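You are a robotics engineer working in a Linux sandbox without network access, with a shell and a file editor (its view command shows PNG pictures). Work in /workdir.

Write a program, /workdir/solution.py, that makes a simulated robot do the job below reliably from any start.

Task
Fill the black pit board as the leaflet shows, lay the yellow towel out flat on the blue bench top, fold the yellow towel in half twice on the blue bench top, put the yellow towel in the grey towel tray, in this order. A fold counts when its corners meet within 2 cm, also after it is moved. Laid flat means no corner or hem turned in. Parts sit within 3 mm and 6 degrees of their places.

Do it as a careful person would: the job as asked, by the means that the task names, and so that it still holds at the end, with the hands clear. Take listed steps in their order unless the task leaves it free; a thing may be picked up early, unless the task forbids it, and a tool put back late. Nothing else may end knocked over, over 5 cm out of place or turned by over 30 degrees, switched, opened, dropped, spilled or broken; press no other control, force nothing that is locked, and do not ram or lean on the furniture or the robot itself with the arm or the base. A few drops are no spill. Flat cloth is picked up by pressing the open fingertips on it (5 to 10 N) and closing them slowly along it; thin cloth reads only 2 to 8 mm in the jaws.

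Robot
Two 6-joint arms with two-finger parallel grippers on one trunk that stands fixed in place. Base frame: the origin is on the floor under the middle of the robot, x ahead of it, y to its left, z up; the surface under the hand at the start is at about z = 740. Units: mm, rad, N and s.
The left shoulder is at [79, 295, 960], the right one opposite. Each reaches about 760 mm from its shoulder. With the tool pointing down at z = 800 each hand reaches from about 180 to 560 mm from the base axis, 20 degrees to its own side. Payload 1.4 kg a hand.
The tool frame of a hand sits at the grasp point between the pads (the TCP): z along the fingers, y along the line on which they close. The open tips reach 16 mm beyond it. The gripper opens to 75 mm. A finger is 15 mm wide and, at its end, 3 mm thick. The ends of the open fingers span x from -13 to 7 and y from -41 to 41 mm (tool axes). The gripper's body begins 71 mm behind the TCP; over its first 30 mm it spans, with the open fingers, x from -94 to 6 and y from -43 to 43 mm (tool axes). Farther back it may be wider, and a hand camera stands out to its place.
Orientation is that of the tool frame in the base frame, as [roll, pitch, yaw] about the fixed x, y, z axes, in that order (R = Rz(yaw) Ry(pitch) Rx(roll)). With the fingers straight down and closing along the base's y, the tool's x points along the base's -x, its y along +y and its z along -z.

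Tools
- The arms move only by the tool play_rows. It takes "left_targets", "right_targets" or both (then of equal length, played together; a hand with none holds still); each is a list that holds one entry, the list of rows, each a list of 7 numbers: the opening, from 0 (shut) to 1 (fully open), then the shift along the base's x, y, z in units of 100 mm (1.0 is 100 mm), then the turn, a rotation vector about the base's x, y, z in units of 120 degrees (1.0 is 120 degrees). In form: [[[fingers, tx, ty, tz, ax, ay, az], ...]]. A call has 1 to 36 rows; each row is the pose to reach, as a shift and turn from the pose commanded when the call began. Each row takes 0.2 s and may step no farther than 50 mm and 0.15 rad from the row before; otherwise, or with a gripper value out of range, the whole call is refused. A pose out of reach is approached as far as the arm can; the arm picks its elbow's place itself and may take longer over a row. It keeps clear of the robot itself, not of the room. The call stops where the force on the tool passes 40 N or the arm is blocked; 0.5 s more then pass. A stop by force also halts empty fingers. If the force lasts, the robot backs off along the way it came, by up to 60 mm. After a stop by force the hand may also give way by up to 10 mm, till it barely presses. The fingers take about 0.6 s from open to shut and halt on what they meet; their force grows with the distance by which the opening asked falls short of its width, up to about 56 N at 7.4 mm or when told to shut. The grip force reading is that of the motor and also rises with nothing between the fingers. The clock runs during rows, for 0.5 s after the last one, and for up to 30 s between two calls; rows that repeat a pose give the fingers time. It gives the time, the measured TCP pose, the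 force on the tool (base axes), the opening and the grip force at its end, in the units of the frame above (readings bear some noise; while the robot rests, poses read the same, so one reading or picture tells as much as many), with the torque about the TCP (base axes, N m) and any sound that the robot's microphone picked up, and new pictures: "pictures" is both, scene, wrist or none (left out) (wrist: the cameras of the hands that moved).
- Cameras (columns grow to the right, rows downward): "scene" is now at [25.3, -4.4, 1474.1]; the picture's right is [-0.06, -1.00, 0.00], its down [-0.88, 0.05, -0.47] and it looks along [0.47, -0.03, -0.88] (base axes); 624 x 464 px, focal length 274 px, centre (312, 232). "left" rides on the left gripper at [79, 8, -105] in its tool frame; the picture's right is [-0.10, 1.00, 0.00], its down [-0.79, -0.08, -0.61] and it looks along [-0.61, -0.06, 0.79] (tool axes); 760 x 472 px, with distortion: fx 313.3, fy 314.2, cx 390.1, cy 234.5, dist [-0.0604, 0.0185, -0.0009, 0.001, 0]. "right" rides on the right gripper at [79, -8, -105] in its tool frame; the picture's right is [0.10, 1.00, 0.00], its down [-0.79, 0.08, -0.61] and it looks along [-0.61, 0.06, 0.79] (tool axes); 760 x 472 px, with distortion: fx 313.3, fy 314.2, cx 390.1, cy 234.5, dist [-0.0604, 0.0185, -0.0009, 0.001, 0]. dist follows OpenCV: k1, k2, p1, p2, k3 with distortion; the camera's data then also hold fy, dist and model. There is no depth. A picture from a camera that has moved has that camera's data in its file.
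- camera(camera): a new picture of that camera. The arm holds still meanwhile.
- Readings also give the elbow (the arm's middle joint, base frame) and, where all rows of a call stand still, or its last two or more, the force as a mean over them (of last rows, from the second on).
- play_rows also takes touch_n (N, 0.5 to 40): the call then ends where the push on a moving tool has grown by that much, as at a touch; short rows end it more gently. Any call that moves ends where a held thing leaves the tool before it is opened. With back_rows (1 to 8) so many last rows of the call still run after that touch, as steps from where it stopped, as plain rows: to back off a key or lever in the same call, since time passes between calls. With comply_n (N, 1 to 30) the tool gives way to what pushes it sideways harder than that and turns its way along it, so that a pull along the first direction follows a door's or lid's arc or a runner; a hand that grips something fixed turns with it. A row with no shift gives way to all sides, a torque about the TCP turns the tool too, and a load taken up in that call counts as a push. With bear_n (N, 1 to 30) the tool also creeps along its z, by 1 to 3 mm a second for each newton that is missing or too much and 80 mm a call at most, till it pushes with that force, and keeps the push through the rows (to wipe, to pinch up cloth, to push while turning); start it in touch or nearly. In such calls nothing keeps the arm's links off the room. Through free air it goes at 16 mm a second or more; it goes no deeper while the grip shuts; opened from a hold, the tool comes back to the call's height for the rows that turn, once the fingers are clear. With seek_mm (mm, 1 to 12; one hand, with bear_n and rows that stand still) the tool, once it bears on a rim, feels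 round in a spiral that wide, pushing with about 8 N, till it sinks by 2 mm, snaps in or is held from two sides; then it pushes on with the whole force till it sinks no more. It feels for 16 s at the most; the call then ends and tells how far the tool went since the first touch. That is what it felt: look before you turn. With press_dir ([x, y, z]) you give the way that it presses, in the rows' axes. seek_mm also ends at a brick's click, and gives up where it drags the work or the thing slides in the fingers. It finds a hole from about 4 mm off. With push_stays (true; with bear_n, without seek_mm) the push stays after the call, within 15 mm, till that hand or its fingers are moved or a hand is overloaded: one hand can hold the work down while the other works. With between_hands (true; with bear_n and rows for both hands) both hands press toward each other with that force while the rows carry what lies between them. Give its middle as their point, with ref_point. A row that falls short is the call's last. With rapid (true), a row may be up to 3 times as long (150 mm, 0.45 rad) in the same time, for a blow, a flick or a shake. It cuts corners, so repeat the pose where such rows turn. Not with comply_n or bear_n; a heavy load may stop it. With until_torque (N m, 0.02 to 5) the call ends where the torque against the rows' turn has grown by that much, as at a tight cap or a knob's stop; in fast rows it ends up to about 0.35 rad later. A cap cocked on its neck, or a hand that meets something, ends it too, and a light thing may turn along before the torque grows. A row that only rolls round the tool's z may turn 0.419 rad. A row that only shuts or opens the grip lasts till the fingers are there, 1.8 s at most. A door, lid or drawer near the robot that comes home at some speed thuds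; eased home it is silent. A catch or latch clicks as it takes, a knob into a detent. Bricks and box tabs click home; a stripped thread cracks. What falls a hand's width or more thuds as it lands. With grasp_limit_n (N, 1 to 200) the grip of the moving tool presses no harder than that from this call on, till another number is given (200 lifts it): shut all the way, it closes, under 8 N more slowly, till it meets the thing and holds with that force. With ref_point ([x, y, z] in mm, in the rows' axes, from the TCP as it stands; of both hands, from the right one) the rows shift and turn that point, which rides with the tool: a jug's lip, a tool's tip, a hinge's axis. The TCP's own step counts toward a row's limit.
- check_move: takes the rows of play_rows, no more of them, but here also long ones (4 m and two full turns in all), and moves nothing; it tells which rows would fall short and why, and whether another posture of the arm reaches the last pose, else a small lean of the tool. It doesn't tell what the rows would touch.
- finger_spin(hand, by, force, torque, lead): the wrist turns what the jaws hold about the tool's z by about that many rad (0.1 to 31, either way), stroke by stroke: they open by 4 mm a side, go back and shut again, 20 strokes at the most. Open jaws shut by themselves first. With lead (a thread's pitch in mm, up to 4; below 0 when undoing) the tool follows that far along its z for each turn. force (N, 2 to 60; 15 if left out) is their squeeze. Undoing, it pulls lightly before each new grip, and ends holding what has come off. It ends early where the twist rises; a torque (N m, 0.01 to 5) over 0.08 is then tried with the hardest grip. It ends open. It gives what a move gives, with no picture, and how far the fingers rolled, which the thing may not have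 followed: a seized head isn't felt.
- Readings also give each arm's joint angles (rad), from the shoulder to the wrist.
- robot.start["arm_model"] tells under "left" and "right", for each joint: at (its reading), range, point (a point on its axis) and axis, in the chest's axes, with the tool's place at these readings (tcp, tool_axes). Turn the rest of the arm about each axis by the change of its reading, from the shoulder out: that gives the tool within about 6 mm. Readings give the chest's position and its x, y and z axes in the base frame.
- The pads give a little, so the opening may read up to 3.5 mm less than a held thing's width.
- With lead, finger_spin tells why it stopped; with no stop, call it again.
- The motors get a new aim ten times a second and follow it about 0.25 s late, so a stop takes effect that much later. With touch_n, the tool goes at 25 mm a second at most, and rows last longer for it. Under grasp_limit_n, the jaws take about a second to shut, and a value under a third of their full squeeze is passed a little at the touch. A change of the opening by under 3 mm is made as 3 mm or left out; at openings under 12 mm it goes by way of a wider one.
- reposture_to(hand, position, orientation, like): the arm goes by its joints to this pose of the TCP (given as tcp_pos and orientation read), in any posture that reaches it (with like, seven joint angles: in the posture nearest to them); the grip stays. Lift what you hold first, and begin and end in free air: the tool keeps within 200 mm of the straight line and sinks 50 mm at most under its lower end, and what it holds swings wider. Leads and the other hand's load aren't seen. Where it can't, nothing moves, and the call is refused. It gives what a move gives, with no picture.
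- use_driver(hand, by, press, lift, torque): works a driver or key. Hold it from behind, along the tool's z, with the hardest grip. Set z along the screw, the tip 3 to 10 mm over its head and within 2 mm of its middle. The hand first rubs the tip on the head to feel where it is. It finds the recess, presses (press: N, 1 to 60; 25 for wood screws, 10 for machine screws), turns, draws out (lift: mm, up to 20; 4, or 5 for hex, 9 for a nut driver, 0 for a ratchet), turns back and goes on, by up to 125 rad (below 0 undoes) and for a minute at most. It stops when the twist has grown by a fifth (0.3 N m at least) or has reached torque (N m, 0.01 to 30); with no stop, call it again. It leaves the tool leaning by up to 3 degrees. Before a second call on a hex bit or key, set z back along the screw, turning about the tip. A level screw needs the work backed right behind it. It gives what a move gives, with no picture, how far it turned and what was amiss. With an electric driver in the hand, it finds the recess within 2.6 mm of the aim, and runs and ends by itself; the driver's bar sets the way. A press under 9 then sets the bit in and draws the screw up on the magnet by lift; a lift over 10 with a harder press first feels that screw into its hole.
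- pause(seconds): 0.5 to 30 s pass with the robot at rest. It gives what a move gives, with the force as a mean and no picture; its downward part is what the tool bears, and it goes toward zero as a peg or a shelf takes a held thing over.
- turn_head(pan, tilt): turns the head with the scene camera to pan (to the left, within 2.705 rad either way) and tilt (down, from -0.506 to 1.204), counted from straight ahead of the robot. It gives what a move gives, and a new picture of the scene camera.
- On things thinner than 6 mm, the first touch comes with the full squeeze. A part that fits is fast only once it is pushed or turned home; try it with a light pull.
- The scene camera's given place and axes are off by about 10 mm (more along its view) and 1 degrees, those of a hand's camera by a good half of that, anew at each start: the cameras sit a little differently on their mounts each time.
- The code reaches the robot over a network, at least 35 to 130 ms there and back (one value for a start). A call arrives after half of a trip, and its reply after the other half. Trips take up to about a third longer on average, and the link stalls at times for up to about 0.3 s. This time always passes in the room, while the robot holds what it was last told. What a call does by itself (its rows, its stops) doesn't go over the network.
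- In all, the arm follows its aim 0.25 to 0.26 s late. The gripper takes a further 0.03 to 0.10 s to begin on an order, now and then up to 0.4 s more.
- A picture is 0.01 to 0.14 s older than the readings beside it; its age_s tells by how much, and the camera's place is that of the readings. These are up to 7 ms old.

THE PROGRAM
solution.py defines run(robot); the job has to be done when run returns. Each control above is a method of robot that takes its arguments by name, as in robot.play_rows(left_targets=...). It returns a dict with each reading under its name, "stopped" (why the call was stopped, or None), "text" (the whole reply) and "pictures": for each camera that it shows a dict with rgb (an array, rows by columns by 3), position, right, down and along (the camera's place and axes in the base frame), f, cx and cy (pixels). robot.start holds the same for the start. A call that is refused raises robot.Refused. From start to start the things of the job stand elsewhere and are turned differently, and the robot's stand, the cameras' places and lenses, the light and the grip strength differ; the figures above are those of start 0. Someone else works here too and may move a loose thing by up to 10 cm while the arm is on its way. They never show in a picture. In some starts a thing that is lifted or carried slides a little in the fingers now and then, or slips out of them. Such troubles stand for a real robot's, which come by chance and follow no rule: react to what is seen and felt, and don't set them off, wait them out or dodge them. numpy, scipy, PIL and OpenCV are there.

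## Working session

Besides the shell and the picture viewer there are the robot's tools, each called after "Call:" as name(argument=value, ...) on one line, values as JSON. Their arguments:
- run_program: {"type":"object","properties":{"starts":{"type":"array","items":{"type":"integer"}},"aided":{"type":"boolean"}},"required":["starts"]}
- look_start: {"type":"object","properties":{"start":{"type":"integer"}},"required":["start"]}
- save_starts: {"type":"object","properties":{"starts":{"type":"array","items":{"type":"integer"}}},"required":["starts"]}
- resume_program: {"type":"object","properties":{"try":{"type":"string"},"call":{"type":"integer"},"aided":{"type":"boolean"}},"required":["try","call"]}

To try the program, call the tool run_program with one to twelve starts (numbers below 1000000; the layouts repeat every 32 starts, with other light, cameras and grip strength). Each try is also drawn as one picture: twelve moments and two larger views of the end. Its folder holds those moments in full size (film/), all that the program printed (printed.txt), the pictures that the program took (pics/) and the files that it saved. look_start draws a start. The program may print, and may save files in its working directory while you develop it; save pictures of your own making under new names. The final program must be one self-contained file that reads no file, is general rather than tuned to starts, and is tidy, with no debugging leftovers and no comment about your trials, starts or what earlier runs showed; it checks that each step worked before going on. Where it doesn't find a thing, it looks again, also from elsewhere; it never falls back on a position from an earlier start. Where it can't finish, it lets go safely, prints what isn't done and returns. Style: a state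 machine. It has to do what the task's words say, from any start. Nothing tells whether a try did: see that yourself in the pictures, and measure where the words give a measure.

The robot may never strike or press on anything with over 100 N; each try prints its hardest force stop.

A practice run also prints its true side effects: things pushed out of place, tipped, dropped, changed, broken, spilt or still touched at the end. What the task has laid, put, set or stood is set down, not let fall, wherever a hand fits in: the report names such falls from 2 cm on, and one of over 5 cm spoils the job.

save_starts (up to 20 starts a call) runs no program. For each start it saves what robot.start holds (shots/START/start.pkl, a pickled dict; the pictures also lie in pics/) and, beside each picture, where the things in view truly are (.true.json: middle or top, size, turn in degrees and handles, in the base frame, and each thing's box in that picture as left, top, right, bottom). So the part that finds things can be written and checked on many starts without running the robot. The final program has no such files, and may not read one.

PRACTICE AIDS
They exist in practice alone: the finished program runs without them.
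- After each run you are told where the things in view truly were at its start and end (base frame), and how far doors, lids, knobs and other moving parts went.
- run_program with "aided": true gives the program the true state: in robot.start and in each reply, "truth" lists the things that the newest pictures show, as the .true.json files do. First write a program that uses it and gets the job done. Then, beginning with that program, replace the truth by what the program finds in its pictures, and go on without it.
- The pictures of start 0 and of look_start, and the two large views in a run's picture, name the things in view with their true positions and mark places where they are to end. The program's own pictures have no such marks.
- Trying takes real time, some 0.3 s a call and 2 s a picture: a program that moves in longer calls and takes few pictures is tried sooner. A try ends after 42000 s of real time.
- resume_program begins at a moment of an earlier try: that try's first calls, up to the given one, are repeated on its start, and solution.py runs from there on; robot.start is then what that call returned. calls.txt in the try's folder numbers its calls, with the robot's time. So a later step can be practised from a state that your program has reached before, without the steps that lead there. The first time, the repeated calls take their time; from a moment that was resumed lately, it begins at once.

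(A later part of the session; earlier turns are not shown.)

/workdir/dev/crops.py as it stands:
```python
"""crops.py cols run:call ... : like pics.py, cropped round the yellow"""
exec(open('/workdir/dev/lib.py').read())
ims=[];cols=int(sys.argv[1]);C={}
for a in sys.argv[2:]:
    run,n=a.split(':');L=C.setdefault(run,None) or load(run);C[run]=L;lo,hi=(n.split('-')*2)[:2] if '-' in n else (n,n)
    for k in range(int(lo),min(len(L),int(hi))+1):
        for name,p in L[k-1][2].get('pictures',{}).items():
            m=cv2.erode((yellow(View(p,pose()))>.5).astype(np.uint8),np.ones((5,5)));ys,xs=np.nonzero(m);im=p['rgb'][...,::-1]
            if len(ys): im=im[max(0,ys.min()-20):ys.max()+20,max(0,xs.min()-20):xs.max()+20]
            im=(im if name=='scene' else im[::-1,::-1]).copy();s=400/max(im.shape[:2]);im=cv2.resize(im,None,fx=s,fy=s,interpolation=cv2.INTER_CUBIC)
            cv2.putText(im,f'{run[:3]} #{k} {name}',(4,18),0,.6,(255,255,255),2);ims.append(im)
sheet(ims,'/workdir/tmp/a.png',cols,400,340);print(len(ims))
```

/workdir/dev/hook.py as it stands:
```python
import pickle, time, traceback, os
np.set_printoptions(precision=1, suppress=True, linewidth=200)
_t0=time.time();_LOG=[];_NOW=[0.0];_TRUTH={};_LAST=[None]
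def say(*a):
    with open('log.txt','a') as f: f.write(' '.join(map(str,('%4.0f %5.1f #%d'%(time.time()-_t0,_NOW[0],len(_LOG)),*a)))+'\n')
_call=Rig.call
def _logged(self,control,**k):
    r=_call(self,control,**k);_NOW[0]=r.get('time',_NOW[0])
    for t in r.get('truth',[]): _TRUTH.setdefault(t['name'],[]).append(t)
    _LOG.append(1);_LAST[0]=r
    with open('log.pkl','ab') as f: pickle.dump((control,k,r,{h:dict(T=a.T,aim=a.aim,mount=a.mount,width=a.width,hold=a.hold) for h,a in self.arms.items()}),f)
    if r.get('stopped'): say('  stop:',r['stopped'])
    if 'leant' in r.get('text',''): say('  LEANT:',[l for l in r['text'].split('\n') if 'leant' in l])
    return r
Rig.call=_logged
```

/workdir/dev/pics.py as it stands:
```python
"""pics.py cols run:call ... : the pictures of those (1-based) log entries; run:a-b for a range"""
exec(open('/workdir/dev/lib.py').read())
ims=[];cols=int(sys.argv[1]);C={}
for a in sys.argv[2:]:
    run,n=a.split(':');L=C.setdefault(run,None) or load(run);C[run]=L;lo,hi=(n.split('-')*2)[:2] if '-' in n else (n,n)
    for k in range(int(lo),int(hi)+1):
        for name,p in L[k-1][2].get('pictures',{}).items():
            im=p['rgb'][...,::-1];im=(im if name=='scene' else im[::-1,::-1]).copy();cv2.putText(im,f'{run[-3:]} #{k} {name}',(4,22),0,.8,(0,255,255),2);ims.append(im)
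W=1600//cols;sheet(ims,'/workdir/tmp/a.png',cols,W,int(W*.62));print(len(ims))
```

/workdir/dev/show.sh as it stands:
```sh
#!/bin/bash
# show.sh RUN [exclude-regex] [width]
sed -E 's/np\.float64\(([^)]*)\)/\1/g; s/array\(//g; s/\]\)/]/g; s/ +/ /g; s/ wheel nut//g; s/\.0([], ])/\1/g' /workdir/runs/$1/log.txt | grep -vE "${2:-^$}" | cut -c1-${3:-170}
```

```bash
cd /workdir; cat src/60_moving.py; cat src/45_finding.py
```

```text
# ---------------------------------------------------------------- getting about without touching

SIGHT_LINE = unit([-0.33, 0.0, 0.94])


def strain(arm, T):
    """How awkward a pose is for the arm; infinite where it cannot be held."""
    leeway, elbow = arm.leeway(T), arm.angles_at(T)[2]
    return math.inf if leeway < 0.04 or elbow < 0.6 else max(0, 0.3 - leeway) * 5 + max(0, 1.1 - elbow) * 4


def crowding(clearance, least=3.0):
    return math.inf if clearance < least else max(0, 12 - clearance) / 4


def least_costly(choices, surcharge):
    """The best of some (cost, ...) choices, or None; the surcharge is only reckoned for those that can win."""
    best = (math.inf,)
    for choice in sorted(choices, key=lambda choice: choice[0]):
        if choice[0] >= best[0]:
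            break
        best = min(best, (choice[0] + surcharge(choice), *choice[1:]), key=lambda choice: choice[0])
    return best if best[0] < math.inf else None


def shortest_way(hand, poses, is_clear):
    """The poses along the shortest clear route from the first pose to the second, by way of the others."""
    angles = [angles_for(hand, T) * JOINT_WEIGHTS for T in poses]
    lengths, legs = cdist(angles, angles) + 0.05, {}
    while True:
        before = shortest_path(lengths, indices=0, return_predecessors=True)[1]
        if before[1] < 0:
            return None
        route = [1]
        while route[0] != 0:
            route.insert(0, before[route[0]])
        for leg in zip(route, route[1:]):
            if leg not in legs:
                legs[leg] = sweep(hand, poses[leg[0]], poses[leg[1]])
                if not all(is_clear(T) for T in legs[leg]):
                    lengths[leg] = 0
                    break
        else:
            return [T for leg in zip(route, route[1:]) for T in legs[leg]]


def aside(hand):
    """Where an arm waits while the other works."""
    return tool([330, 290 if hand == "left" else -380, 1040], 0, rad(30))


class Mover:
    """Chooses poses and ways for the arms that keep clear of the scene and of each other."""

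    def __init__(self, rig, scene):
        self.rig, self.scene, self.arms = rig, scene, rig.arms

    def other(self, arm):
        return self.arms[OTHER[arm.hand]]

    def room(self, arm, *but, other=True):
        """A function that gives the arm's clearance at a pose; with low, the fingers may be down at the bench."""
        things = self.scene.obstacles(arm.held, self.other(arm).held, *but)
        mate = self.other(arm).balls(self.other(arm).T) if other else None

        def clearance(T, width=None, low=False, loaded=True):
            balls = arm.balls(T, width, loaded)
            heights = (balls[:, 2] - balls[:, 3])[balls[:, 3] > (15 if low else -1)] - BENCH
            most = min(75.0, heights.min())
            if T[0, 3] < 350:
                most = gap(arm.balls(arm.reading_at(T), width, False), [(PLATFORM, pose())], most)
            return gap(balls, things, min(most, gap_between(balls, mate)) if other else most)

        return clearance

    def way(self, arm, goal, margin, but=()):
        """The shortest clear way through a few raised poses; a tight start or end is left as fast as can be."""
        clearance, start = self.room(arm, *but), arm.true(arm.aim)
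        ends = [(T, clearance(T)) for T in (start, goal)]
        vias = [shifted(T, [-0.2 * rise, 0, rise]) for T in (start, goal) for rise in (30, 70, 130, 210)]
        vias += [shifted(start, UP * 50), start @ pose([0, 0, -50])]
        halfway = sweep(arm.hand, start, goal, 2)[0]
        vias += [shifted(halfway, [dx, 0, rise]) for dx in (-70, 0, 70) for rise in (40, 110, 200)]
        vias += [aside(arm.hand), tool([380, 180 * SIDE[arm.hand], 1000], 0, rad(20))]
        poses = [start, goal] + [T for T in vias if arm.leeway(T) > 0.02]
        for grace in (0, 50):

            def is_clear(T):
                gone = [max(0, norm(offset(E, T) * [1, 1, 1, 100, 100, 100]) - grace) for E, _ in ends]
                return clearance(T) > min(margin, *(left - 1 - grace / 20 + d / 5 for (_, left), d in zip(ends, gone)))

            way = shortest_way(arm.hand, poses, is_clear)
            if way:
                return way
        raise Trouble("there is no clear way for the arm")

    def travel(self, arm, goal, margin=25, but=(), rest=1, alone=True):
        """Go to a pose by a clear way; when the arm works alone, the other makes room for it."""
        other = self.other(arm)
        if alone and not other.held and gap_between(arm.balls(goal), other.balls(other.T)) < 60:
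            self.step_aside(other)
        if self.rig.play({arm: self.way(arm, goal, margin, but)}, 0.75 if arm.held else 1.0, rest, trust=0.5):
            raise Trouble("the arm was stopped on its way")

    def step_aside(self, arm):
        if norm(arm.T[:3, 3] - aside(arm.hand)[:3, 3]) > 40:
            if self.rig.play({arm: self.way(arm, aside(arm.hand), 25)}, trust=0.5):
                raise Trouble("the arm was stopped on its way")

    def park(self):
        """Raise both arms out of the head's sight."""
        ways = {arm: self.way(arm, parked(hand), 25) for hand, arm in self.arms.items()}
        count = max(len(way) for way in ways.values())
        ways = {arm: [pose_along([arm.T] + way, s) for s in np.linspace(0, len(way), count + 1)[1:]] for arm, way in ways.items()}
        if self.rig.play(ways, trust=0.5):
            raise Trouble("the arms were stopped on their way up")

    def viewpoints(self, arm, target, distances, leans=(-20, 0, 15, 30, 45), margin=30):
        """Poses from which the hand's camera sees a point, the handiest first."""
        clearance, choices = self.room(arm, other=False), []
        for k, distance in enumerate(distances):
            for lean, heading in itertools.product(leans, range(-160, 161, 20)):
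                T = tool(target, rad(heading), rad(lean))
                T = shifted(T, -T[:3, :3] @ (arm.mount[:3, 3] + distance * SIGHT_LINE))
                angles = arm.angles_at(T)
                if angles[2] > 0.85 and arm.leeway(T) > 0.08:
                    choices.append((arm.distance(T) + abs(lean - 15) / 30 + abs(angles[5]) + k, T))
        for _, T in sorted(choices, key=lambda choice: choice[0]):
            eye = apply(T, arm.mount[:3, 3])
            blocked = first_hit(self.scene.things(), eye, unit(target - eye)[None])[0][0] < norm(target - eye) - 60
            if not blocked and clearance(T) > margin:
                yield T

    def look_at(self, arm, target, distances, **options):
        """A picture of a point from the hand's camera, or None where the arm cannot get a view."""
        for T in self.viewpoints(arm, target, distances, **options):
            self.travel(arm, T)
            return self.rig.hand_view(arm)
        return None

    def refit_board(self, view, spread=(6, 6, 5, 1.2, 1.2, 1.2), reach=30):
        """The board's outline in a hand's picture, starting from where it was last seen."""
        board, view = self.scene.board, view.among(self.scene.things(self.scene.board, *self.scene.seated()))
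        solids = board.solids + [moved(s, part.seat) for part in self.scene.seated() for s in part.solids]
        guesses = [board.T]
        if reach:
            tries = [board.T @ pose([0, 0, z], rz(rad(a))) for a, z in ((0, 0), (-4, 0), (4, 0), (0, 14), (0, -14))]
            guesses = [T for _, T in slide(view, solids, tries, reach, BENCH_BLUE)[:1]]
        fits = [Fit([view], solids, T, spread, board.T, (10, 6, 4, 3, 2), BENCH_BLUE) for T in guesses]
        return fits[0] if fits and fits[0].share > 0.6 and fits[0].count > 50 else None

    def find_board(self, first):
        """Find the board again from farther off; gives the view that shows it."""
        board = self.scene.board
        for arm, distances in ((first, (340, 400, 280)), (self.other(first), (400, 480, 560))):
            view = self.look_at(arm, board.middle(), distances, margin=50)
            fit = view and self.refit_board(view, (40, 40, 8, 2, 2, 10), 60)
            if view and not fit:
                fit = self.scene.find(view, board, board.spot()[0], least=0.5)
            if fit:
                board.T = fit.T
                return view
        raise Trouble("the board is not to be seen")


# ---------------------------------------------------------------- calibration


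def find_mount(rig, arm):
    """Where the hand's camera really sits, from the outline of the fingers in its picture."""
    view = rig.hand_view(arm)
    view.T, view.things = CAMERA_MOUNT[arm.hand], []
    solids = [moved(s, pose([0, side * arm.width / 2, 0])) for side in (1, -1) for s in FINGERS[side]] + PALM
    guesses = [pose(-view.T[:3, 2] * d) for d in range(-30, 36, 5)]
    guess = pose(slide(view, solids, guesses, 50, ANY_BACKDROP)[0][1][:3, 3])
    fit = Fit([view], solids, guess, [8, 8, 10, 0.3, 0.3, 0.3], pose(), (12, 8, 5, 3, 2), ANY_BACKDROP)
    if fit.share < 0.6:
        raise Trouble("the fingers are unclear in the hand's picture")
    arm.mount = inv(fit.T) @ view.T


def board_sightings(mover, arm, count=6):
    """See the board from poses that differ widely; (reading, board in the tool frame, weights) for each."""
    board = mover.scene.board
    poses = list(mover.viewpoints(arm, board.middle(), (290, 350, 420, 500, 580, 660), range(0, 76, 15), 60))
    angles = np.array([angles_for(arm.hand, T) for T in poses]) * [1.5, 1.5, 1, 1, 1, 0.5]
    nearness = np.array([np.clip(1.5 - norm(T[:3, 3] - board.middle()) / 500, 0.2, 1) for T in poses])
    chosen = [0]
    while len(chosen) < min(count + 3, len(poses)):
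        chosen.append((cdist(angles, angles[chosen]).min(1) * nearness).argmax())
    planned, spare, sightings = chosen[:count], chosen[count:], []
    while planned:
        k = min(planned, key=lambda k: arm.distance(poses[k]))
        planned.remove(k)
        mover.travel(arm, poses[k], margin=60, rest=2)
        fit = mover.refit_board(mover.rig.hand_view(arm), (40, 40, 40, 6, 6, 6), 90)
        if fit and fit.count > 100:
            weights = np.linalg.cholesky(inv(fit.cov / 4 + np.diag([0.3] * 3 + [0.001] * 3) ** 2)).T
            sightings.append((arm.read, inv(arm.T) @ fit.T, weights))
        elif spare:
            planned.append(spare.pop(0))
    if len(sightings) < 2:
        raise Trouble("the board was not seen well enough to calibrate the arm")
    return sightings


def calibrate(arm, sightings, board):
    """Find the joint offsets, the sag and the shift of an arm that make its sightings agree with the head's."""

    def residuals(x):
        arm.offsets, arm.sag, arm.shift = rad(2.5) * x[:6], rad(0.3) + rad(0.12) * x[6:9], [12, 9, 4] * x[9:12]
        twist, misses = pose(R=rotm(rad(0.25) * x[12:])), [x]
        for read, relative, weights in sightings:
            miss = weights @ offset(arm.true(read) @ twist @ relative, board.T)
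            misses.append(miss / (1 + miss @ miss / 60) ** 0.25)
        return np.concatenate(misses)

    x = least_squares(residuals, np.zeros(15), max_nfev=25).x
    misses = residuals(x)[len(x) :]
    if np.median(abs(misses)) > 3:
        raise Trouble(f"the sightings of the {arm.hand} hand do not agree")
    arm.mount = pose(R=rotm(rad(0.25) * x[12:])) @ arm.mount
    return misses
# ---------------------------------------------------------------- finding things on the bench

TONE_WEIGHTS = np.array([0.7, 1.0, 1.0], np.float32)


def unhidden(view, things):
    """The mask of the pixels in which none of the things stands before the bench."""
    v, u = np.mgrid[1 : view.size[1] : 3, 1 : view.size[0] : 3]
    rays = view.rays(np.dstack([u, v])).reshape(-1, 3)
    free = (np.isinf(first_hit(things, view.eye, rays)[0]) & (rays[:, 2] < -0.2)).reshape(u.shape)
    free = cv2.erode(free.astype(np.float32), np.ones((3, 3)))
    return cv2.resize(free, tuple(view.size), interpolation=cv2.INTER_LINEAR)


def bench_tone(view, free):
    """The tone of the bench top in this picture."""
    grid = np.mgrid[300:820:8, -460:420:8, 0:1].reshape(3, -1).T + [0, 0, BENCH]
    uv = view.project(grid)
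    uv = uv[view.shows(uv) & ((grid - view.eye) @ view.T[:3, 2] > 30)].round().astype(int)
    tones = view.tones[uv[:, 1], uv[:, 0]][free[uv[:, 1], uv[:, 0]] > 0.5]
    blueness = tones[:, 2] - tones[:, 1]
    if len(tones) < 50:
        return tone(BENCH_BLUE)
    return np.median(tones[abs(blueness - np.percentile(blueness, 85)) < 0.06], axis=0)


class Plan:
    """What a picture shows of a level rectangle, seen from straight above: x runs down the rows, y along them."""

    def __init__(self, view, low, high, z, cell):
        self.low, self.z, self.cell = np.array(low[:2], float), z, cell
        x, y = np.mgrid[low[0] : high[0] : cell, low[1] : high[1] : cell]
        self.points = np.dstack([x, y, np.full(x.shape, z)])
        self.uv = view.project(self.points)
        self.seen = view.shows(self.uv, 1) & ((self.points - view.eye) @ view.T[:3, 2] > 30)
        self.view = view

    def of(self, image):
        return self.view.sample(image, self.uv)

    def point(self, row, column):
        return np.r_[self.low + self.cell * np.array([row, column]), self.z]


def stencil(thing, turn, cell):
    """How a thing differs from the bench when seen from above, and the cells that count."""
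    n = int(thing.radius / cell) + 4
    x, y = np.mgrid[-n : n + 1, -n : n + 1] * cell
    eye = np.array([0, 0, BENCH + 5000])
    rays = unit(np.dstack([x, y, np.full(x.shape, BENCH)]).reshape(-1, 3) - eye)
    tones = first_hit([(thing.solids, thing.at([0, 0], turn))], eye, rays)[2].reshape(x.shape + (3,))
    window = cv2.dilate((~np.isnan(tones[..., 0])).astype(np.float32), np.ones((5, 5)))
    difference = np.nan_to_num(tones - tone(BENCH_BLUE)).astype(np.float32) * TONE_WEIGHTS
    return cv2.GaussianBlur(difference, (0, 0), 0.8), window


def likely_spots(view, thing, free, low, high, count=4):
    """Resting poses at which the colours match a thing's; (score, pose) pairs, the best first."""
    cell = 6.0 if thing.radius > 100 else 3.0
    rim = thing.radius + 5 * cell
    plan = Plan(view, np.array(low[:2]) - rim, np.array(high[:2]) + rim, BENCH + thing.height / 2, cell)
    towel = cv2.dilate(cv2.erode(yellow(view).astype(np.float32), np.ones((5, 5))), np.ones((11, 11)))
    valid = (plan.of(free * (towel < 0.5)) > 0.5) * plan.seen.astype(np.float32)
    found = (plan.of(view.tones) - bench_tone(view, free)).astype(np.float32) * TONE_WEIGHTS * valid[..., None]
    power = (found**2).sum(2)
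    turns = [0.0] if thing.radius < 30 else np.arange(0, thing.period - 0.01, rad(10))
    scores = []
    for turn in turns:
        wanted, window = stencil(thing, turn, cell)
        own = (wanted**2).sum(2)
        common = cv2.matchTemplate(found, wanted, cv2.TM_CCORR)
        total = cv2.matchTemplate(np.dstack([power, valid]), np.dstack([window, own]), cv2.TM_CCORR)
        scores.append(2 * common / (total + 0.3 * own.sum()))
    best, which = np.max(scores, axis=0), np.argmax(scores, axis=0)
    half, spots = len(window) // 2, []
    for _ in range(count):
        row, column = np.unravel_index(best.argmax(), best.shape)
        if best[row, column] > 0.25:
            spots.append((best[row, column], thing.at(plan.point(row + half, column + half), turns[which[row, column]])))
        cv2.circle(best, (int(column), int(row)), int(min(thing.radius * 1.5, 50) / cell), 0, -1)
    return spots


def resting_fit(view, thing, T, either_way=True):
    """Fit a thing that rests on the bench near T; a pen may lie the other way round."""
    place, turn = thing.spot(T)
    spread, turns = [15, 15, 2, 0.7, 0.7, 15], np.radians([-4, 0, 4])
    if isinstance(thing, Pen):
        spread, turns = [1, 15, 15, 15, 1.0, 0.5], np.r_[turns, turns + math.pi] if either_way else turns
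    if isinstance(thing, Ring):
        turns = np.arange(0, thing.period - 0.01, rad(15))
    reach = min(60, (32 if isinstance(thing, Pen) else 14) * view.focal[0] / norm(place - view.eye))
    guesses = slide(view, thing.solids, [thing.at(place, turn + t) for t in turns], reach, BENCH_BLUE)
    fits = []
    for _, guess in guesses[:3] or [(0, T)]:
        middle = view.on_plane(view.project(thing.middle(guess)), BENCH + thing.height / 2)
        start = thing.at(middle, thing.spot(guess)[1])
        fits.append(Fit([view], thing.solids, start, spread, reaches=(6, 4, 3, 2), behind=BENCH_BLUE))
    return max(fits, key=lambda fit: fit.share)


class Scene:
    """What is known of the bench and the things on it."""

    def __init__(self):
        self.bench, self.leaflet = Thing("bench", BENCH_TOP), Thing("leaflet", leaflet_solids())
        self.board, self.tray = Thing("pit board", board_solids()), Thing("tray", tray_solids(), 180)
        self.towel, self.heap, self.parts = None, None, kit()

    def seated(self):
        return [part for part in self.parts if part.seat is not None]

    def things(self, *but):
        """All that has been seen, as (solids, pose) pairs."""
        for part in self.seated():
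            part.T = self.board.T @ part.seat
        known = [self.board, self.tray, self.leaflet, self.heap, *self.parts]
        return [(DECK, pose())] + [(t.solids, t.T) for t in known if t and t.T is not None and t not in but]

    def obstacles(self, *but):
        walls = [] if self.bench.T is None else [(WALLS, self.bench.T)]
        things = [(TRAY_WALLS if solids is self.tray.solids else solids, T) for solids, T in self.things(*but)]
        return things + [(PLATFORM + HEAD_POLE, pose())] + walls

    def bounds(self):
        return self.bench.T[:2, 3] - BENCH_HALF, self.bench.T[:2, 3] + BENCH_HALF

    def open_bench(self, view, *but):
        """The mask of the pixels that should show bare bench."""
        free = unhidden(view, view.things + self.things(*but))
        v, u = np.mgrid[1 : view.size[1] : 3, 1 : view.size[0] : 3]
        on_top = (abs(view.on_plane(np.dstack([u, v]), BENCH) - self.bench.T[:3, 3])[..., :2] < BENCH_HALF).all(2)
        return free * cv2.resize(cv2.erode(on_top.astype(np.float32), np.ones((3, 3))), tuple(view.size))

    def find_bench(self, view):
        """Find the bench top; gives the view's pose, set right by that level rectangle and the robot's deck."""
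        bare, view = view.among([(SHOULDERS, pose())]), view.among(self.things() + [(PLATFORM, pose())])
        free = unhidden(view, view.things)
        blue = norm((view.tones - bench_tone(view, free))[..., 1:], axis=2) < 0.13
        mask = cv2.morphologyEx((blue & (free > 0.5)).astype(np.uint8), cv2.MORPH_OPEN, np.ones((5, 5)))
        rim = max(cv2.findContours(mask, cv2.RETR_EXTERNAL, cv2.CHAIN_APPROX_NONE)[0], key=len, default=[])
        if len(rim) < 400:
            raise Trouble("the bench top is not to be seen")
        hull, cut = cv2.convexHull(rim), cv2.erode(free, np.ones((21, 21))) < 0.5
        outer = [p for p in rim[:, 0].tolist() if cv2.pointPolygonTest(hull, p, True) < 1.5 and not cut[p[1], p[0]]]
        rays, seen = view.rays(outer), view.on_plane(rim[:, 0], BENCH)
        guess = pose([seen[:, 0].max() - BENCH_HALF[0], (seen[:, 1].max() + seen[:, 1].min()) / 2, BENCH])

        def misses(d):
            T = nudged(guess, d)
            eye, along = apply(inv(T), view.eye), rays @ T[:3, :3]
            outside = (abs(eye - along * eye[2] / along[:, 2:])[:, :2] - BENCH_HALF).max(1)
            return np.r_[outside / 3, d[2] / 10, d[3:] / rad(0.5)]

        rough = nudged(guess, least_squares(misses, np.zeros(6), loss="soft_l1", x_scale="jac").x)
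        fit = Fit([view], BENCH_TOP, rough, [5, 5, 5, 0.3, 0.3, 0.3], reaches=(3, 2), behind=(120, 120, 120))
        if fit.share < 0.4:
            raise Trouble("the bench's edges are unclear")
        levelled = pose(UP * BENCH) @ inv(fit.T) @ view.T
        bare.T = pose(at_height(view.eye, levelled[2, 3]), levelled[:3, :3])
        deck = Fit([bare], DECK, pose(), [12, 12, 0.1, 0.03, 0.03, 0.03], None, (10, 8, 5, 3, 2), (110, 110, 110))
        T = shifted(bare.T, -deck.T[:3, 3])
        self.bench.T = pose(at_height(T[:3, 3] - levelled[:3, 3], BENCH))
        return T

    def find(self, view, thing, near=None, within=130, least=0.6):
        """Look for a resting thing in a view, all over the bench or near a point; gives its outline's fit."""
        but = [thing, *self.seated()] if thing is self.board else [thing]
        low, high = self.bounds() if near is None else (near[:2] - within, near[:2] + within)
        spots = likely_spots(view, thing, self.open_bench(view, *but), low, high, 6 if thing is self.tray else 3)
        if near is not None:
            spots.sort(key=lambda spot: norm(thing.spot(spot[1])[0] - near) / 400 - spot[0])
        turns = (0, math.pi / 2) if thing is self.tray else (0,)
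        for _, T in spots:
            fits = [resting_fit(view.among(self.things(*but)), thing, T @ pose(R=rz(turn))) for turn in turns]
            fit = max(fits, key=lambda fit: fit.share)
            if fit.share > least and fit.count > 20:
                return fit
        return None

    def find_leaflet(self, view):
        view, solids = view.among(self.things(self.leaflet)), self.leaflet.solids
        behind = self.board.spot()[0] + [250, 0, 0]
        guesses = [pose(behind + [0, y, 0], rz(rad(turn))) for y in (-160, 0, 160) for turn in (-8, 0, 8)]
        fit = resting_fit(view, self.leaflet, slide(view, solids, guesses, 50, BENCH_BLUE)[0][1])
        if fit.share < 0.4:
            raise Trouble("the leaflet is not to be seen")
        self.leaflet.T = fit.T

    def find_towel(self, view):
        """Note the towel's rim, and where it is in the way as a heap."""
        self.towel, self.heap = Patch.seen(view, *self.bounds()), None
        if self.towel:
            foot, top = self.towel.rim - self.towel.middle, UP * 65
            sectors = [np.vstack([s, 0.6 * s + top, 0 * top, top]) for s in np.array_split(0.9 * foot, 24)]
            self.heap = Thing("towel", [Solid(sector) for sector in sectors])
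            self.heap.T = pose(self.towel.middle)

    def glimpse(self, view, parts):
        """Note the likeliest place of each part; a closer look has to confirm it."""
        for part in parts:
            part.T = None
        free, taken = self.open_bench(view), []
        spots = [(*spot, part) for part in parts for spot in likely_spots(view, part, free, *self.bounds())]
        for score, T, part in sorted(spots, key=lambda spot: -spot[0]):
            balls = placed(T, part.balls)
            if score > 0.35 and part.T is None and all(gap_between(balls, other) > -8 for other in taken):
                part.T = T
                taken.append(balls)
```

```bash
cd /workdir; cat src/70_parts.py; echo "restore('016_start1');seated('valve');seat('socket');steps(3)" > dev/queue.txt; dev/build.sh dev/hook.py dev/common.py dev/towel_log.py dev/lab.py
```

```text
# ---------------------------------------------------------------- handling the parts

PAD = np.array([-1.5, 0.0, 9.5])
PLAY = 12.0
SQUEEZE = 45
LEANS = range(-20, 41, 10)


Style = collections.namedtuple("Style", "lean skew roll grip", defaults=(0, 0, 0))
Style.__doc__ = "How to take a part: the hand's lean, turn off the part's axis and roll about it; which grip of a pen."


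def holding(point, heading, lean, floor=-math.inf, roll=0.0, width=0.0):
    """The tool pose with the pads at a point, or as near over it as the fingertips stay above a floor."""
    T = pose(point, rz(heading) @ rx(roll) @ ry(math.pi - lean)) @ pose(-PAD)
    lowest = apply(T, [[x, y * width / 2, 16.2] for x in (-5.5, 6.5) for y in (-1, 1)])[:, 2].min()
    return shifted(T, UP * max(0.0, floor - lowest))


def grasps(part, T, style):
    """Tool poses for taking a part that rests at T."""
    turn = part.spot(T)[1] + rad(style.skew)
    if isinstance(part, Pen):
        point = apply(T, [0, 0, part.grips[style.grip]])
        return [holding(point, turn, rad(style.lean), point[2] - part.width / 2 + 1.5, rad(style.roll), part.width)]
    headings = turn + np.radians(np.arange(90, 450, 60 if part.period < rad(90) else 20))
    return [holding(T[:3, 3], heading, rad(style.lean), T[2, 3] + part.flange + 2) for heading in headings]


def makeshift_styles(part):
    """All ways to take a part just to move it, and what each costs."""
    if isinstance(part, Pen):
        styles = itertools.product((-15, 0, 15, 30), (0, 180), (0, -12, 12, -22, 22, -32, 32), (0, 1))
    else:
        styles = itertools.product(range(-45, 46, 5), (0, -15, 15, 30))
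    styles = [Style(*style) for style in styles]
    return {s: abs(s.lean - 15) / 30 + abs(wrap(s.skew, 180)) / 15 + abs(s.roll) / 10 for s in styles}


def resting_hold(part, style):
    """A part's pose in the hand that has taken it off the bench."""
    T = part.at([0, 0], 0)
    return inv(grasps(part, T, style)[0]) @ T


def upright_hold(part, lean, side=1):
    """A part's pose in the hand that seats it. A pen is gripped across its clip's direction."""
    if isinstance(part, Pen):
        return inv(holding([0, 0, part.grips[1]], side * rad(90), rad(lean)))
    return resting_hold(part, Style(lean))


def hands_apart(part, giving, taking):
    """The gap between two hands that hold one part so."""
    return gap_between(*(placed(inv(hold), hand_balls(part.width + 2 * PLAY)) for hold in (giving, taking)))


def fitting_styles(part, leans):
    """The ways to take a part after which it can be seated with one of these leans, and what each costs."""
    if isinstance(part, Ring):
        return {Style(lean): cost for lean, cost in leans.items()}
    styles = {}
    for style in [Style(lean, skew) for lean in LEANS for skew in (0, 180)]:
        gaps = {lean: hands_apart(part, resting_hold(part, style), upright_hold(part, lean)) for lean in leans}
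        styles[style] = abs(style.lean - 15) / 20 + min(leans[lean] + crowding(gaps[lean]) for lean in leans)
    return styles


class Handler:
    """Takes the parts off the bench and seats them on the board."""

    def __init__(self, mover):
        self.mover, self.rig, self.scene, self.arms = mover, mover.rig, mover.scene, mover.arms

    def handiest(self, arm, choices, clearance, width, rise):
        """The best of some (cost, tool pose, ...) choices that the arm can come down to from `rise` above."""

        def tightness(choice):
            return crowding(min(clearance(shifted(choice[1], UP * z), width, True, False) for z in (0, rise / 2, rise)))

        choices = [(c[0] + max(strain(arm, c[1]), strain(arm, shifted(c[1], UP * rise))), *c[1:]) for c in choices]
        return least_costly(choices, tightness)

    def seating(self, arm, part, hold):
        """The best (cost, tool pose, the part's pose on the board) for a part that is held so, or None."""
        board, choices = self.scene.board, []
        taken = [other.seat[:3, 3] for other in self.scene.seated()]
        for seat, turn in itertools.product(part.seats, range(0, 360, 15)):
            if all(norm(seat - other) > 10 for other in taken):
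                place = pose(seat, rz(rad(turn)))
                unlike = isinstance(part, Ring) and abs(wrap(rad(turn), part.period)) > 0.01
                far_first = 8 - norm(apply(board.T, seat) - shoulder(arm.hand)) / 100
                choices.append((0.8 * unlike + far_first, board.T @ place @ inv(hold), place))
        return self.handiest(arm, choices, self.mover.room(arm, part, other=False), part.width + 9, part.depth + 22)

    def seating_leans(self, part):
        """The arm that is to seat a part, and what each lean of its hand costs there."""
        for arm in self.by_nearness(self.scene.board.middle()):
            seatings = {lean: self.seating(arm, part, upright_hold(part, lean)) for lean in LEANS}
            costs = {lean: best[0] + abs(lean - 15) / 20 for lean, best in seatings.items() if best}
            if costs:
                return arm, costs
        raise Trouble(f"the place of the {part.name} is out of reach")

    def by_nearness(self, point):
        return sorted(self.arms.values(), key=lambda arm: norm(point - shoulder(arm.hand)))

    def best_grasp(self, arm, part, styles, T=None):
        """The best (cost, tool pose, style) for taking a part, given what each style costs later, or None."""
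        choices = [
            (cost + arm.distance(G) / 6, G, style)
            for style, cost in styles.items()
            for G in grasps(part, part.T if T is None else T, style)
        ]
        for but in ((part,), (part, self.scene.heap)):
            best = self.handiest(arm, choices, self.mover.room(arm, *but, other=False), part.width + PLAY, 40)
            if best:
                return best
        return None

    def recognise(self, view, part, close=False):
        """Update a resting part's pose from a hand's picture; tells whether it was seen."""
        fit = resting_fit(view.among(self.scene.things(part)), part, part.T, not close)
        if not close and (fit.share < 0.75 or fit.count < 30):
            other = self.scene.find(view, part, part.spot()[0], least=0.45)
            fit = other if other and other.share > fit.share else fit
        if fit.share < 0.4 or fit.count < 25:
            return False
        part.T = fit.T
        return True

    def confirm(self, part, first):
        """Get a close look at a resting part, with a certain arm if that can; tells whether it is there."""
        for arm, distances in ((first, (230, 280, 340)), (first, (400, 330, 460)), (self.mover.other(first), (300, 400))):
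            view = self.mover.look_at(arm, part.middle(), distances)
            if view and self.recognise(view, part):
                return True
        part.T = None
        return False

    def inspect(self, part, first):
        """Make sure where a part rests; if it is not where it was seen, the hands' cameras search the bench."""
        if part.T is not None and self.confirm(part, first):
            return
        middle = self.scene.bench.T[1, 3]
        spots = [np.array([x, middle + y, BENCH]) for x in (200, 520) for y in (420, 140, -140, -420)]
        for spot in sorted(spots, key=lambda spot: abs(spot[1] - first.T[1, 3]) + spot[0]):
            view = self.mover.look_at(self.by_nearness(spot)[0], spot, (380, 320, 460))
            fit = view and self.scene.find(view, part, least=0.45)
            if fit:
                part.T = fit.T
                if self.confirm(part, first):
                    return
        raise Trouble(f"the {part.name} is nowhere to be seen")

    def fetch(self, part):
        """Get a part into the hand that is to seat it; gives that arm."""
        seater, leans = self.seating_leans(part)
        picker = self.mover.other(seater) if isinstance(part, Pen) else seater
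        styles = fitting_styles(part, leans)
        self.inspect(part, picker)
        if not self.best_grasp(picker, part, styles):
            self.bring_nearer(part, picker, styles)
        self.pick(picker, part, styles)
        if picker is not seater:
            self.hand_over(picker, seater, leans)
        return seater

    def bring_nearer(self, part, picker, styles):
        """Move a part to where it can be taken in one of the styles."""
        anyhow = makeshift_styles(part)
        for arm in self.by_nearness(part.middle()):
            if self.best_grasp(arm, part, anyhow):
                self.pick(arm, part, anyhow)
                self.put_aside(arm, lambda T: self.best_grasp(picker, part, styles, T))
                return self.inspect(part, picker)
        raise Trouble(f"the {part.name} cannot be taken where it lies")

    def hover(self, arm, part, styles):
        """Get over a resting part and see that it is still there; gives the pose for taking it."""
        for _ in range(4):
            best = self.best_grasp(arm, part, styles)
            if not best:
                raise Trouble(f"the {part.name} cannot be taken where it lies")
            before = part.middle()
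            self.mover.travel(arm, shifted(best[1], UP * 40), margin=20)
            if not self.recognise(self.rig.hand_view(arm), part, close=True):
                self.inspect(part, arm)
            elif norm(part.middle() - before) < 14:
                return min(grasps(part, part.T, best[2]), key=lambda G: strides(G, best[1]))
        raise Trouble(f"the {part.name} does not keep still")

    def pick(self, arm, part, styles):
        """Take a part off the bench in one of the styles."""
        arm.opening = part.width + PLAY + 8
        grasp = self.hover(arm, part, styles)
        arm.opening = part.width + PLAY
        self.rig.settle({arm: shifted(grasp, UP * 22)}, tries=1)
        self.rig.settle({arm: shifted(grasp, UP * 6)}, tries=1, speed=0.3)
        self.rig.settle({arm: grasp}, within=1.5, tries=2, speed=0.2)
        self.take(arm, part)
        self.rig.straight({arm: shifted(arm.T, UP * 25)}, 0.3)
        self.check_hold(arm)

    def take(self, arm, part):
        """Shut the jaws on a part, which they set square between them."""
        self.rig.grip({arm: 0}, grasp_limit_n=SQUEEZE)
        hold = inv(arm.T) @ part.T
        axis = hold[:3, 2]
        hold = pose(hold[:3, 3], rotm(np.cross(axis, unit(axis * [1, 0, 1]))) @ hold[:3, :3])
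        gripped = apply(hold, [0, 0, (PAD - hold[:3, 3]) @ hold[:3, 2]])
        arm.held, arm.hold = part, shifted(hold, [0, -gripped[1], 0])
        self.check_hold(arm)

    def check_hold(self, arm):
        part = arm.held
        part.T = arm.T @ arm.hold
        if not part.width - 5 < arm.width < part.width + 6.5:
            arm.held, part.T = None, part.at(*part.spot())
            raise Trouble(f"the {part.name} is not in the jaws")

    def refit_hold(self, arm, view, only_slips=False):
        """Measure how the part sits in the jaws. A pen that stands in them is seen end on: only slips show."""
        part, fits = arm.held, []
        view, pad = view.among(self.scene.things(part)), arm.T @ pose(PAD)
        solids = [moved(solid, pose(-PAD) @ arm.hold) for solid in part.solids]
        least = 0.5
        if only_slips:
            least = max(0.75, Fit([view], solids, pad, [0.2] * 6, reaches=(3, 2), behind=BENCH_BLUE).share + 0.3)
        for shift, tip in ((0, 0), (5, 0), (0, 8), (0, -8)) if least < 1 else ():
            T = pad @ pose([0, 0, shift], ry(rad(tip)))
            fits.append(Fit([view], solids, T, [3, 0.5, 3, 1, 5, 1], pad, (14, 8, 5, 3, 2), BENCH_BLUE))
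            if fits[-1].share > 0.8:
                break
        best = max(fits, key=lambda fit: fit.count, default=None)
        if best and best.share > least and best.count > 25:
            arm.hold = inv(arm.T) @ best.T @ pose(-PAD) @ arm.hold
        self.check_hold(arm)

    def meeting(self, giver, taker, leans):
        """The best (cost, giver's pose, taker's pose, taker's hold) for passing a pen on, low over the bench."""
        part, choices = giver.held, []
        backs = {giver: pose([0, 0, -50]), taker: pose([0, 0, -part.clear - 12])}
        holds = [(cost, upright_hold(part, lean, side)) for lean, cost in leans.items() for side in (1, -1)]
        holds = [(cost + crowding(hands_apart(part, giver.hold, hold), 1.0), hold) for cost, hold in holds]
        turns = Rotation.random(1500, random_state=0).as_matrix()
        turns = turns[turns[:, 2, 2] < 0.2]
        places = itertools.cycle(itertools.product((300, 370), (-120, -40, 40), (830, 870, 930, 1000)))
        for R, place in zip(turns, places):
            G = pose(place, R)
            own = strain(giver, G) + (place[2] - 830) / 60 + giver.distance(G) / 8
            for cost, hold in sorted(holds, key=lambda entry: entry[0])[:4] if own < 10 else ():
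                T = G @ giver.hold @ inv(hold)
                apart = strain(taker, T @ backs[taker]) + strain(giver, G @ backs[giver])
                choices.append((own + cost + max(strain(taker, T), apart), G, T, hold))
        rooms = {arm: self.mover.room(arm, other=False) for arm in (giver, taker)}

        def tightness(choice):
            G, T, wide = choice[1], choice[2], part.width + 2 * PLAY
            around = [rooms[a](P @ back, wide) for a, P in ((giver, G), (taker, T)) for back in (pose(), backs[a])]
            arms = gap_between(giver.balls(G, wide, False), taker.balls(T, wide))
            return crowding(min(around) - 12) + crowding(arms, 1.0)

        return least_costly(choices, tightness)

    def hand_over(self, giver, taker, leans):
        """Pass a pen to the other hand, which takes it from its upper end."""
        part = giver.held
        self.refit_hold(giver, self.rig.hand_view(giver))
        best = self.meeting(giver, taker, leans)
        if not best:
            raise Trouble(f"the hands cannot meet to pass the {part.name}")
        hold, taker.opening = best[3], part.width + 2 * PLAY
        self.mover.travel(giver, best[1], margin=20)
        self.refit_hold(giver, self.rig.hand_view(giver))
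        self.mover.travel(taker, part.T @ inv(hold) @ pose([0, 0, -part.clear - 12]), margin=20)
        for back in (part.clear - 25, 20, 0):
            self.check_hold(giver)
            view = self.rig.hand_view(taker).among(self.scene.things(part) + gripper(giver.T, giver.width))
            guess = slide(view, part.solids, [part.T], 30, BENCH_BLUE)[:1] or [(0, part.T)]
            fit = Fit([view], part.solids, guess[0][1], [4, 4, 4, 1.5, 1.5, 1.5], part.T, behind=BENCH_BLUE)
            part.T = fit.T if fit.share > 0.5 and fit.count > 25 else part.T
            self.rig.settle({taker: part.T @ inv(hold) @ pose([0, 0, -back])}, 1.5, 1 if back else 2, 0.3)
        self.take(taker, part)
        self.rig.grip({giver: part.width + 2 * PLAY}, grasp_limit_n=200)
        giver.held = None
        self.rig.straight({giver: giver.T @ pose([0, 0, -50])}, 0.5)
        self.check_hold(taker)
        self.mover.step_aside(giver)

    def lower(self, arm, goal):
        """Let the held part down in steps, as the soft joints lag; gives how far above the goal it stays."""
        for _ in range(8):
            height = arm.T[2, 3] - goal[2, 3]
            if height < 1.5 or arm.force[2] > 5:
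                break
            self.rig.settle({arm: shifted(goal, UP * max(height - 14, -1.5))}, tries=1, speed=0.2)
        return arm.T[2, 3] - goal[2, 3]

    def let_go(self, arm, rise):
        part, arm.held = arm.held, None
        self.rig.grip({arm: part.width + 9}, grasp_limit_n=200)
        self.rig.settle({arm: shifted(arm.T, UP * rise)}, within=10, tries=2)

    def put_aside(self, arm, suits=lambda T: True):
        """Set the part in the jaws down on a free spot of the bench; a pen as flat as the hand allows."""
        part, choices = arm.held, []
        low, high = self.scene.bounds()
        slants = (0, 20, 40, 60) if isinstance(part, Pen) else (0,)
        for x, y, turn, slant in itertools.product(range(250, 480, 45), range(-280, 281, 70), range(0, 360, 30), slants):
            if x > low[0] + part.radius + 15 and low[1] + 100 < y < high[1] - 100:
                T = part.at([x, y], rad(turn))
                if isinstance(part, Pen):
                    T = T @ pose(R=ry(rad(-slant)) @ rz(-bearing(arm.hold[2, :2])))
                choices.append((abs(x - 340) / 100 + abs(y) / 150 + slant / 2, T @ inv(arm.hold), T))
        clearance, things = self.mover.room(arm, other=False), self.scene.obstacles(part)

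        def tightness(choice):
            room = min(clearance(choice[1], part.width + 9, True, False), gap(placed(choice[2], part.balls), things) - 25)
            return crowding(room) if room < 3 or suits(choice[2]) else math.inf

        choices = [(c + max(strain(arm, G), strain(arm, shifted(G, UP * 40))), G, T) for c, G, T in choices]
        best = least_costly(choices, tightness)
        if not best:
            raise Trouble(f"there is no free spot for the {part.name}")
        self.mover.travel(arm, shifted(best[1], UP * 25), margin=20)
        self.lower(arm, best[1])
        part.T = part.at(*part.spot(best[2]))
        self.let_go(arm, 50)

    def sight_seat(self, arm):
        """Look at the board and at the part in the jaws, in one picture; tells whether the board was seen."""
        view = self.rig.hand_view(arm)
        self.check_hold(arm)
        fit = self.mover.refit_board(view, reach=0) or self.mover.refit_board(view, reach=50)
        if fit:
            self.scene.board.T = fit.T
        self.refit_hold(arm, view, isinstance(arm.held, Pen))
        return fit is not None

    def over_seat(self, arm, place, height):
        return self.scene.board.T @ shifted(place, UP * height) @ inv(arm.hold)

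    def approach_seat(self, arm):
        """Carry the part in the jaws to above its place, wherever the board is by then; gives that place."""
        part, board = arm.held, self.scene.board
        for _ in range(4):
            best = self.seating(arm, part, arm.hold)
            if not best:
                raise Trouble(f"the {part.name} cannot be seated as it is held")
            self.mover.travel(arm, self.over_seat(arm, best[2], part.depth + 40), margin=20)
            if not self.sight_seat(arm):
                self.mover.find_board(arm)
            elif norm(part.T[:2, 3] - (board.T @ best[2])[:2, 3]) < 20:
                return best[2]
        raise Trouble("the board does not keep still")

    def insert(self, arm, place, feel):
        """Line the part up over its place and let it down, feeling round if need be; tells whether it went home."""
        part = arm.held
        for height in (14, 9, 7, 7, 7):
            self.rig.settle({arm: self.over_seat(arm, place, part.depth + height)}, tries=1, speed=0.35)
            if not self.sight_seat(arm):
                return False
            miss = (inv(self.scene.board.T @ place) @ part.T)[:3, 3] - UP * part.depth
            if norm(miss[:2]) < 1.0 and miss[2] < 13:
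                break
        home = self.over_seat(arm, place, 0)
        if self.lower(arm, home) > 6 and feel:
            self.rig.press([arm], 6, 2, seek_mm=5)
            self.rig.ease_off(arm)
            self.lower(arm, home)
        self.check_hold(arm)
        return arm.T[2, 3] - home[2, 3] < 6

    def seat(self, arm):
        """Set the part in the jaws on its peg or into its tube, and let go."""
        part = arm.held
        for attempt in range(4):
            place = self.approach_seat(arm)
            if self.insert(arm, place, attempt > 0):
                part.seat = place
                return self.let_go(arm, part.clear)
            self.rig.lift([arm], part.depth + 20)
        raise Trouble(f"the {part.name} did not go home")

    def at_home(self, view, part):
        """How much of a seated part's outline shows where it should; None if too little of it is in sight."""
        view = view.among(self.scene.things(part))
        crisp = [solid for solid in part.solids if not solid.shiny]
        fit = Fit([view], crisp, part.T, [1, 1, 1, 2, 2, 20], reaches=(4, 3, 2), behind=BENCH_BLUE)
        return fit.share if len(fit.edges[0][3]) > 14 else None

    def astray(self, parts):
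        """Those of the parts, thought seated, that no view of the board shows in their places."""
        board, doubts = self.scene.board, {part: [] for part in parts}
        arm = self.by_nearness(board.middle())[0]
        self.mover.find_board(arm)
        seen_from = []
        for T in self.mover.viewpoints(arm, board.middle(), (260, 320, 380), margin=50):
            if doubts and len(seen_from) < 4 and all(strides(T, other) > 4 for other in seen_from):
                seen_from.append(T)
                self.mover.travel(arm, T)
                view = self.rig.hand_view(arm)
                fit = self.mover.refit_board(view)
                if fit:
                    board.T = fit.T
                    shares = {part: self.at_home(view, part) for part in doubts}
                    doubts = {part: doubts[part] + [s] * (s is not None) for part, s in shares.items() if (s or 0) < 0.4}
        return [part for part, shares in doubts.items() if len(shares) > 1]
```

Call:
resume_program(try="016_start1", call=120, aided=true)

```text
start 1: the program ran to its end; ended at 343 s after 73 calls; force stops 0; side effects: none; picture: runs/034_start1/film.png
truly, at the start (base frame, mm): black pit board middle [580.0, 337.0, 763.0], turned -154.0 degrees; red wheel nut middle [366.0, 477.0, 750.0], turned 8.0 degrees; red wheel nut middle [472.0, 564.0, 750.0], turned -87.0 degrees; blue wheel nut middle [356.0, 359.0, 750.0], turned 19.0 degrees; blue wheel nut middle [420.0, 636.0, 750.0], turned 39.0 degrees; wheel nut socket middle [389.0, 247.0, 761.0], turned 28.0 degrees; orange paint marker middle [355.0, -227.0, 747.0], turned 2.0 degrees; green valve tool middle [347.0, -69.0, 746.0], turned 160.0 degrees; tyre pressure tester middle [425.0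, -207.0, 747.0], turned -9.0 degrees; yellow towel middle [589.0, -4.0, 759.0], its own corners [[558.0, 65.0, 743.0], [474.0, -20.0, 743.0], [722.0, -113.0, 743.0], [623.0, 96.0, 744.0]], 38% lying open; tray top [567.0, -243.0, 744.0], turned -89.0 degrees; grey towel tray middle [567.0, -243.0, 752.0], turned -89.0 degrees
truly, at the end (base frame, mm): black pit board middle [580.0, 337.0, 763.0], turned -154.0 degrees; red wheel nut middle [366.0, 477.0, 750.0], turned 8.0 degrees; red wheel nut middle [472.0, 564.0, 750.0], turned -87.0 degrees; blue wheel nut middle [356.0, 359.0, 750.0], turned 19.0 degrees; blue wheel nut middle [420.0, 636.0, 750.0], turned 39.0 degrees; wheel nut socket middle [564.0, 371.0, 775.0], turned 26.0 degrees; orange paint marker middle [355.0, -227.0, 747.0], turned 2.0 degrees; green valve tool middle [599.0, 300.0, 800.0], turned 87.0 degrees; tyre pressure tester middle [425.0, -207.0, 747.0], turned -9.0 degrees; yellow towel middle [566.0, -230.0, 761.0], its own corners [[503.0, -182.0, 747.0], [483.0, -179.0, 747.0], [490.0, -164.0, 757.0], [495.0, -177.0, 766.0]], 24% lying open; blue bench top top [648.0, 80.0, 740.0], turned -90.0 degrees; tray top [567.0, -243.0, 744.0], turned -89.0 degrees; grey towel tray middle [567.0, -243.0, 752.0], turned -89.0 degrees
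```

```bash
cd /workdir; dev/show.sh 034_start1 'inspect|sight|lower|pick|seat|\^|File|at_home|displ' 250; python dev/crops.py 4 034_start1:40-99
```

```text
 76 240.3 #26 >fold area 0.969 sides [285 291 296 294] flaw 7 q01 [[313,185],[319,-100]] | open 0.98 [[603,196,6],[310,188,5],[314,-101,4],[607,-101,4]]
 150 258.5 #35 pinch ([('l', [455, 160], '-74/15/0', '-74/15/0', 3.6, [-3., 0., 21.]), ('r', [456, -71], '104/15/0', '104/15/0', 3.4, [-2., -1., 20.])], '[[581, 190, 10], [326, 194, 7], [329, -102, 5], [584, -103, 4]]')
 207 266.1 #36 carry ([('l', [447, 160, 18], [-0., -1., 5.], 3.6), ('r', [448, -71, 18], [-2., 1., 5.], 3.4)], 'pairs [332, 193, 3]+[-14, 1, 5] [332, -104, 3]+[-15, 2, 1]')
 214 266.9 #37 letgo [('l', [446, 160, 18], 3.6), ('r', [449, -70, 18], 3.4)] pairs [331, 192, 3]+[-13, 2, 5] [333, -104, 3]+[-14, 1, 2]
 241 274.7 #41 >fold_again area 0.527 sides [299 155 297 155] flaw 9 q01 [[315,195],[311,-104]] | open 0.51 pairs [331,192,3]+[-14,2,4] [332,-104,3]+[-15,2,1]
 331 289.9 #49 pinch ([('l', [394, -90], '-1/35/9', '-1/35/-55', 8.3, [-0., 3., 11.])], 'pairs [329, 183, 3]+[-14, 1, 4] [347, -104, 7]+[-19, 0, 9]')
 381 295.7 #50 carry ([('l', [394, 155, 23], [ 0., -1., 4.], 5.5)], 'at [329, 183, 3] rel [[-14, 1, 5], [-2, 5, 26], [12, -44, 46]] GAP 66 flat 52')
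 387 296.4 #51 letgo [('l', [394, 155, 24], 5.5)] at [329, 183, 3] rel [[-14, 1, 5], [-1, 6, 24], [14, -43, 46]] GAP 66 flat 52
 424 303.8 #56 >stow area 0.277 sides [161 153 147 164] flaw 12 q01 [[313,199],[317,38]] | open 0.27 at [325,185,3] rel [[-14,1,4],[-4,9,14],[4,-6,21]] GAP 26 flat 19
 538 319 #64 pinch ([('r', [333, 148], '91/15/-15', '91/15/-38', 7.8, [-1., -1., 10.])], 'at [334, 168, 11] rel [[-7, 5, 6], [-4, 22, 31], [4, 7, 36]] GAP 38 flat 22')
 713 329.2 #66 carry ([('r', [ 525, -210, 29], [-0., 1., 4.], 7.7)], 'at [506, -187, 18] rel [[-5, 2, 12], [-3, 19, 38], [3, 3, 43]] GAP 43 flat 19')
 721 330 #67 letgo [('r', [ 524, -211, 29], 7.7)] at [506, -186, 15] rel [[-5, 1, 10], [-3, 18, 35], [3, 2, 41]] GAP 41 flat 18
 756 337 #71 >lay_out area 0.275 sides [147 162 142 175] flaw 12 q01 [[486,-163],[508,-308]] | open 0.24 at [504,-182,7] rel [[-20,3,0],[-13,18,10],[-8,5,19]] GAP 24 flat 22
7
```

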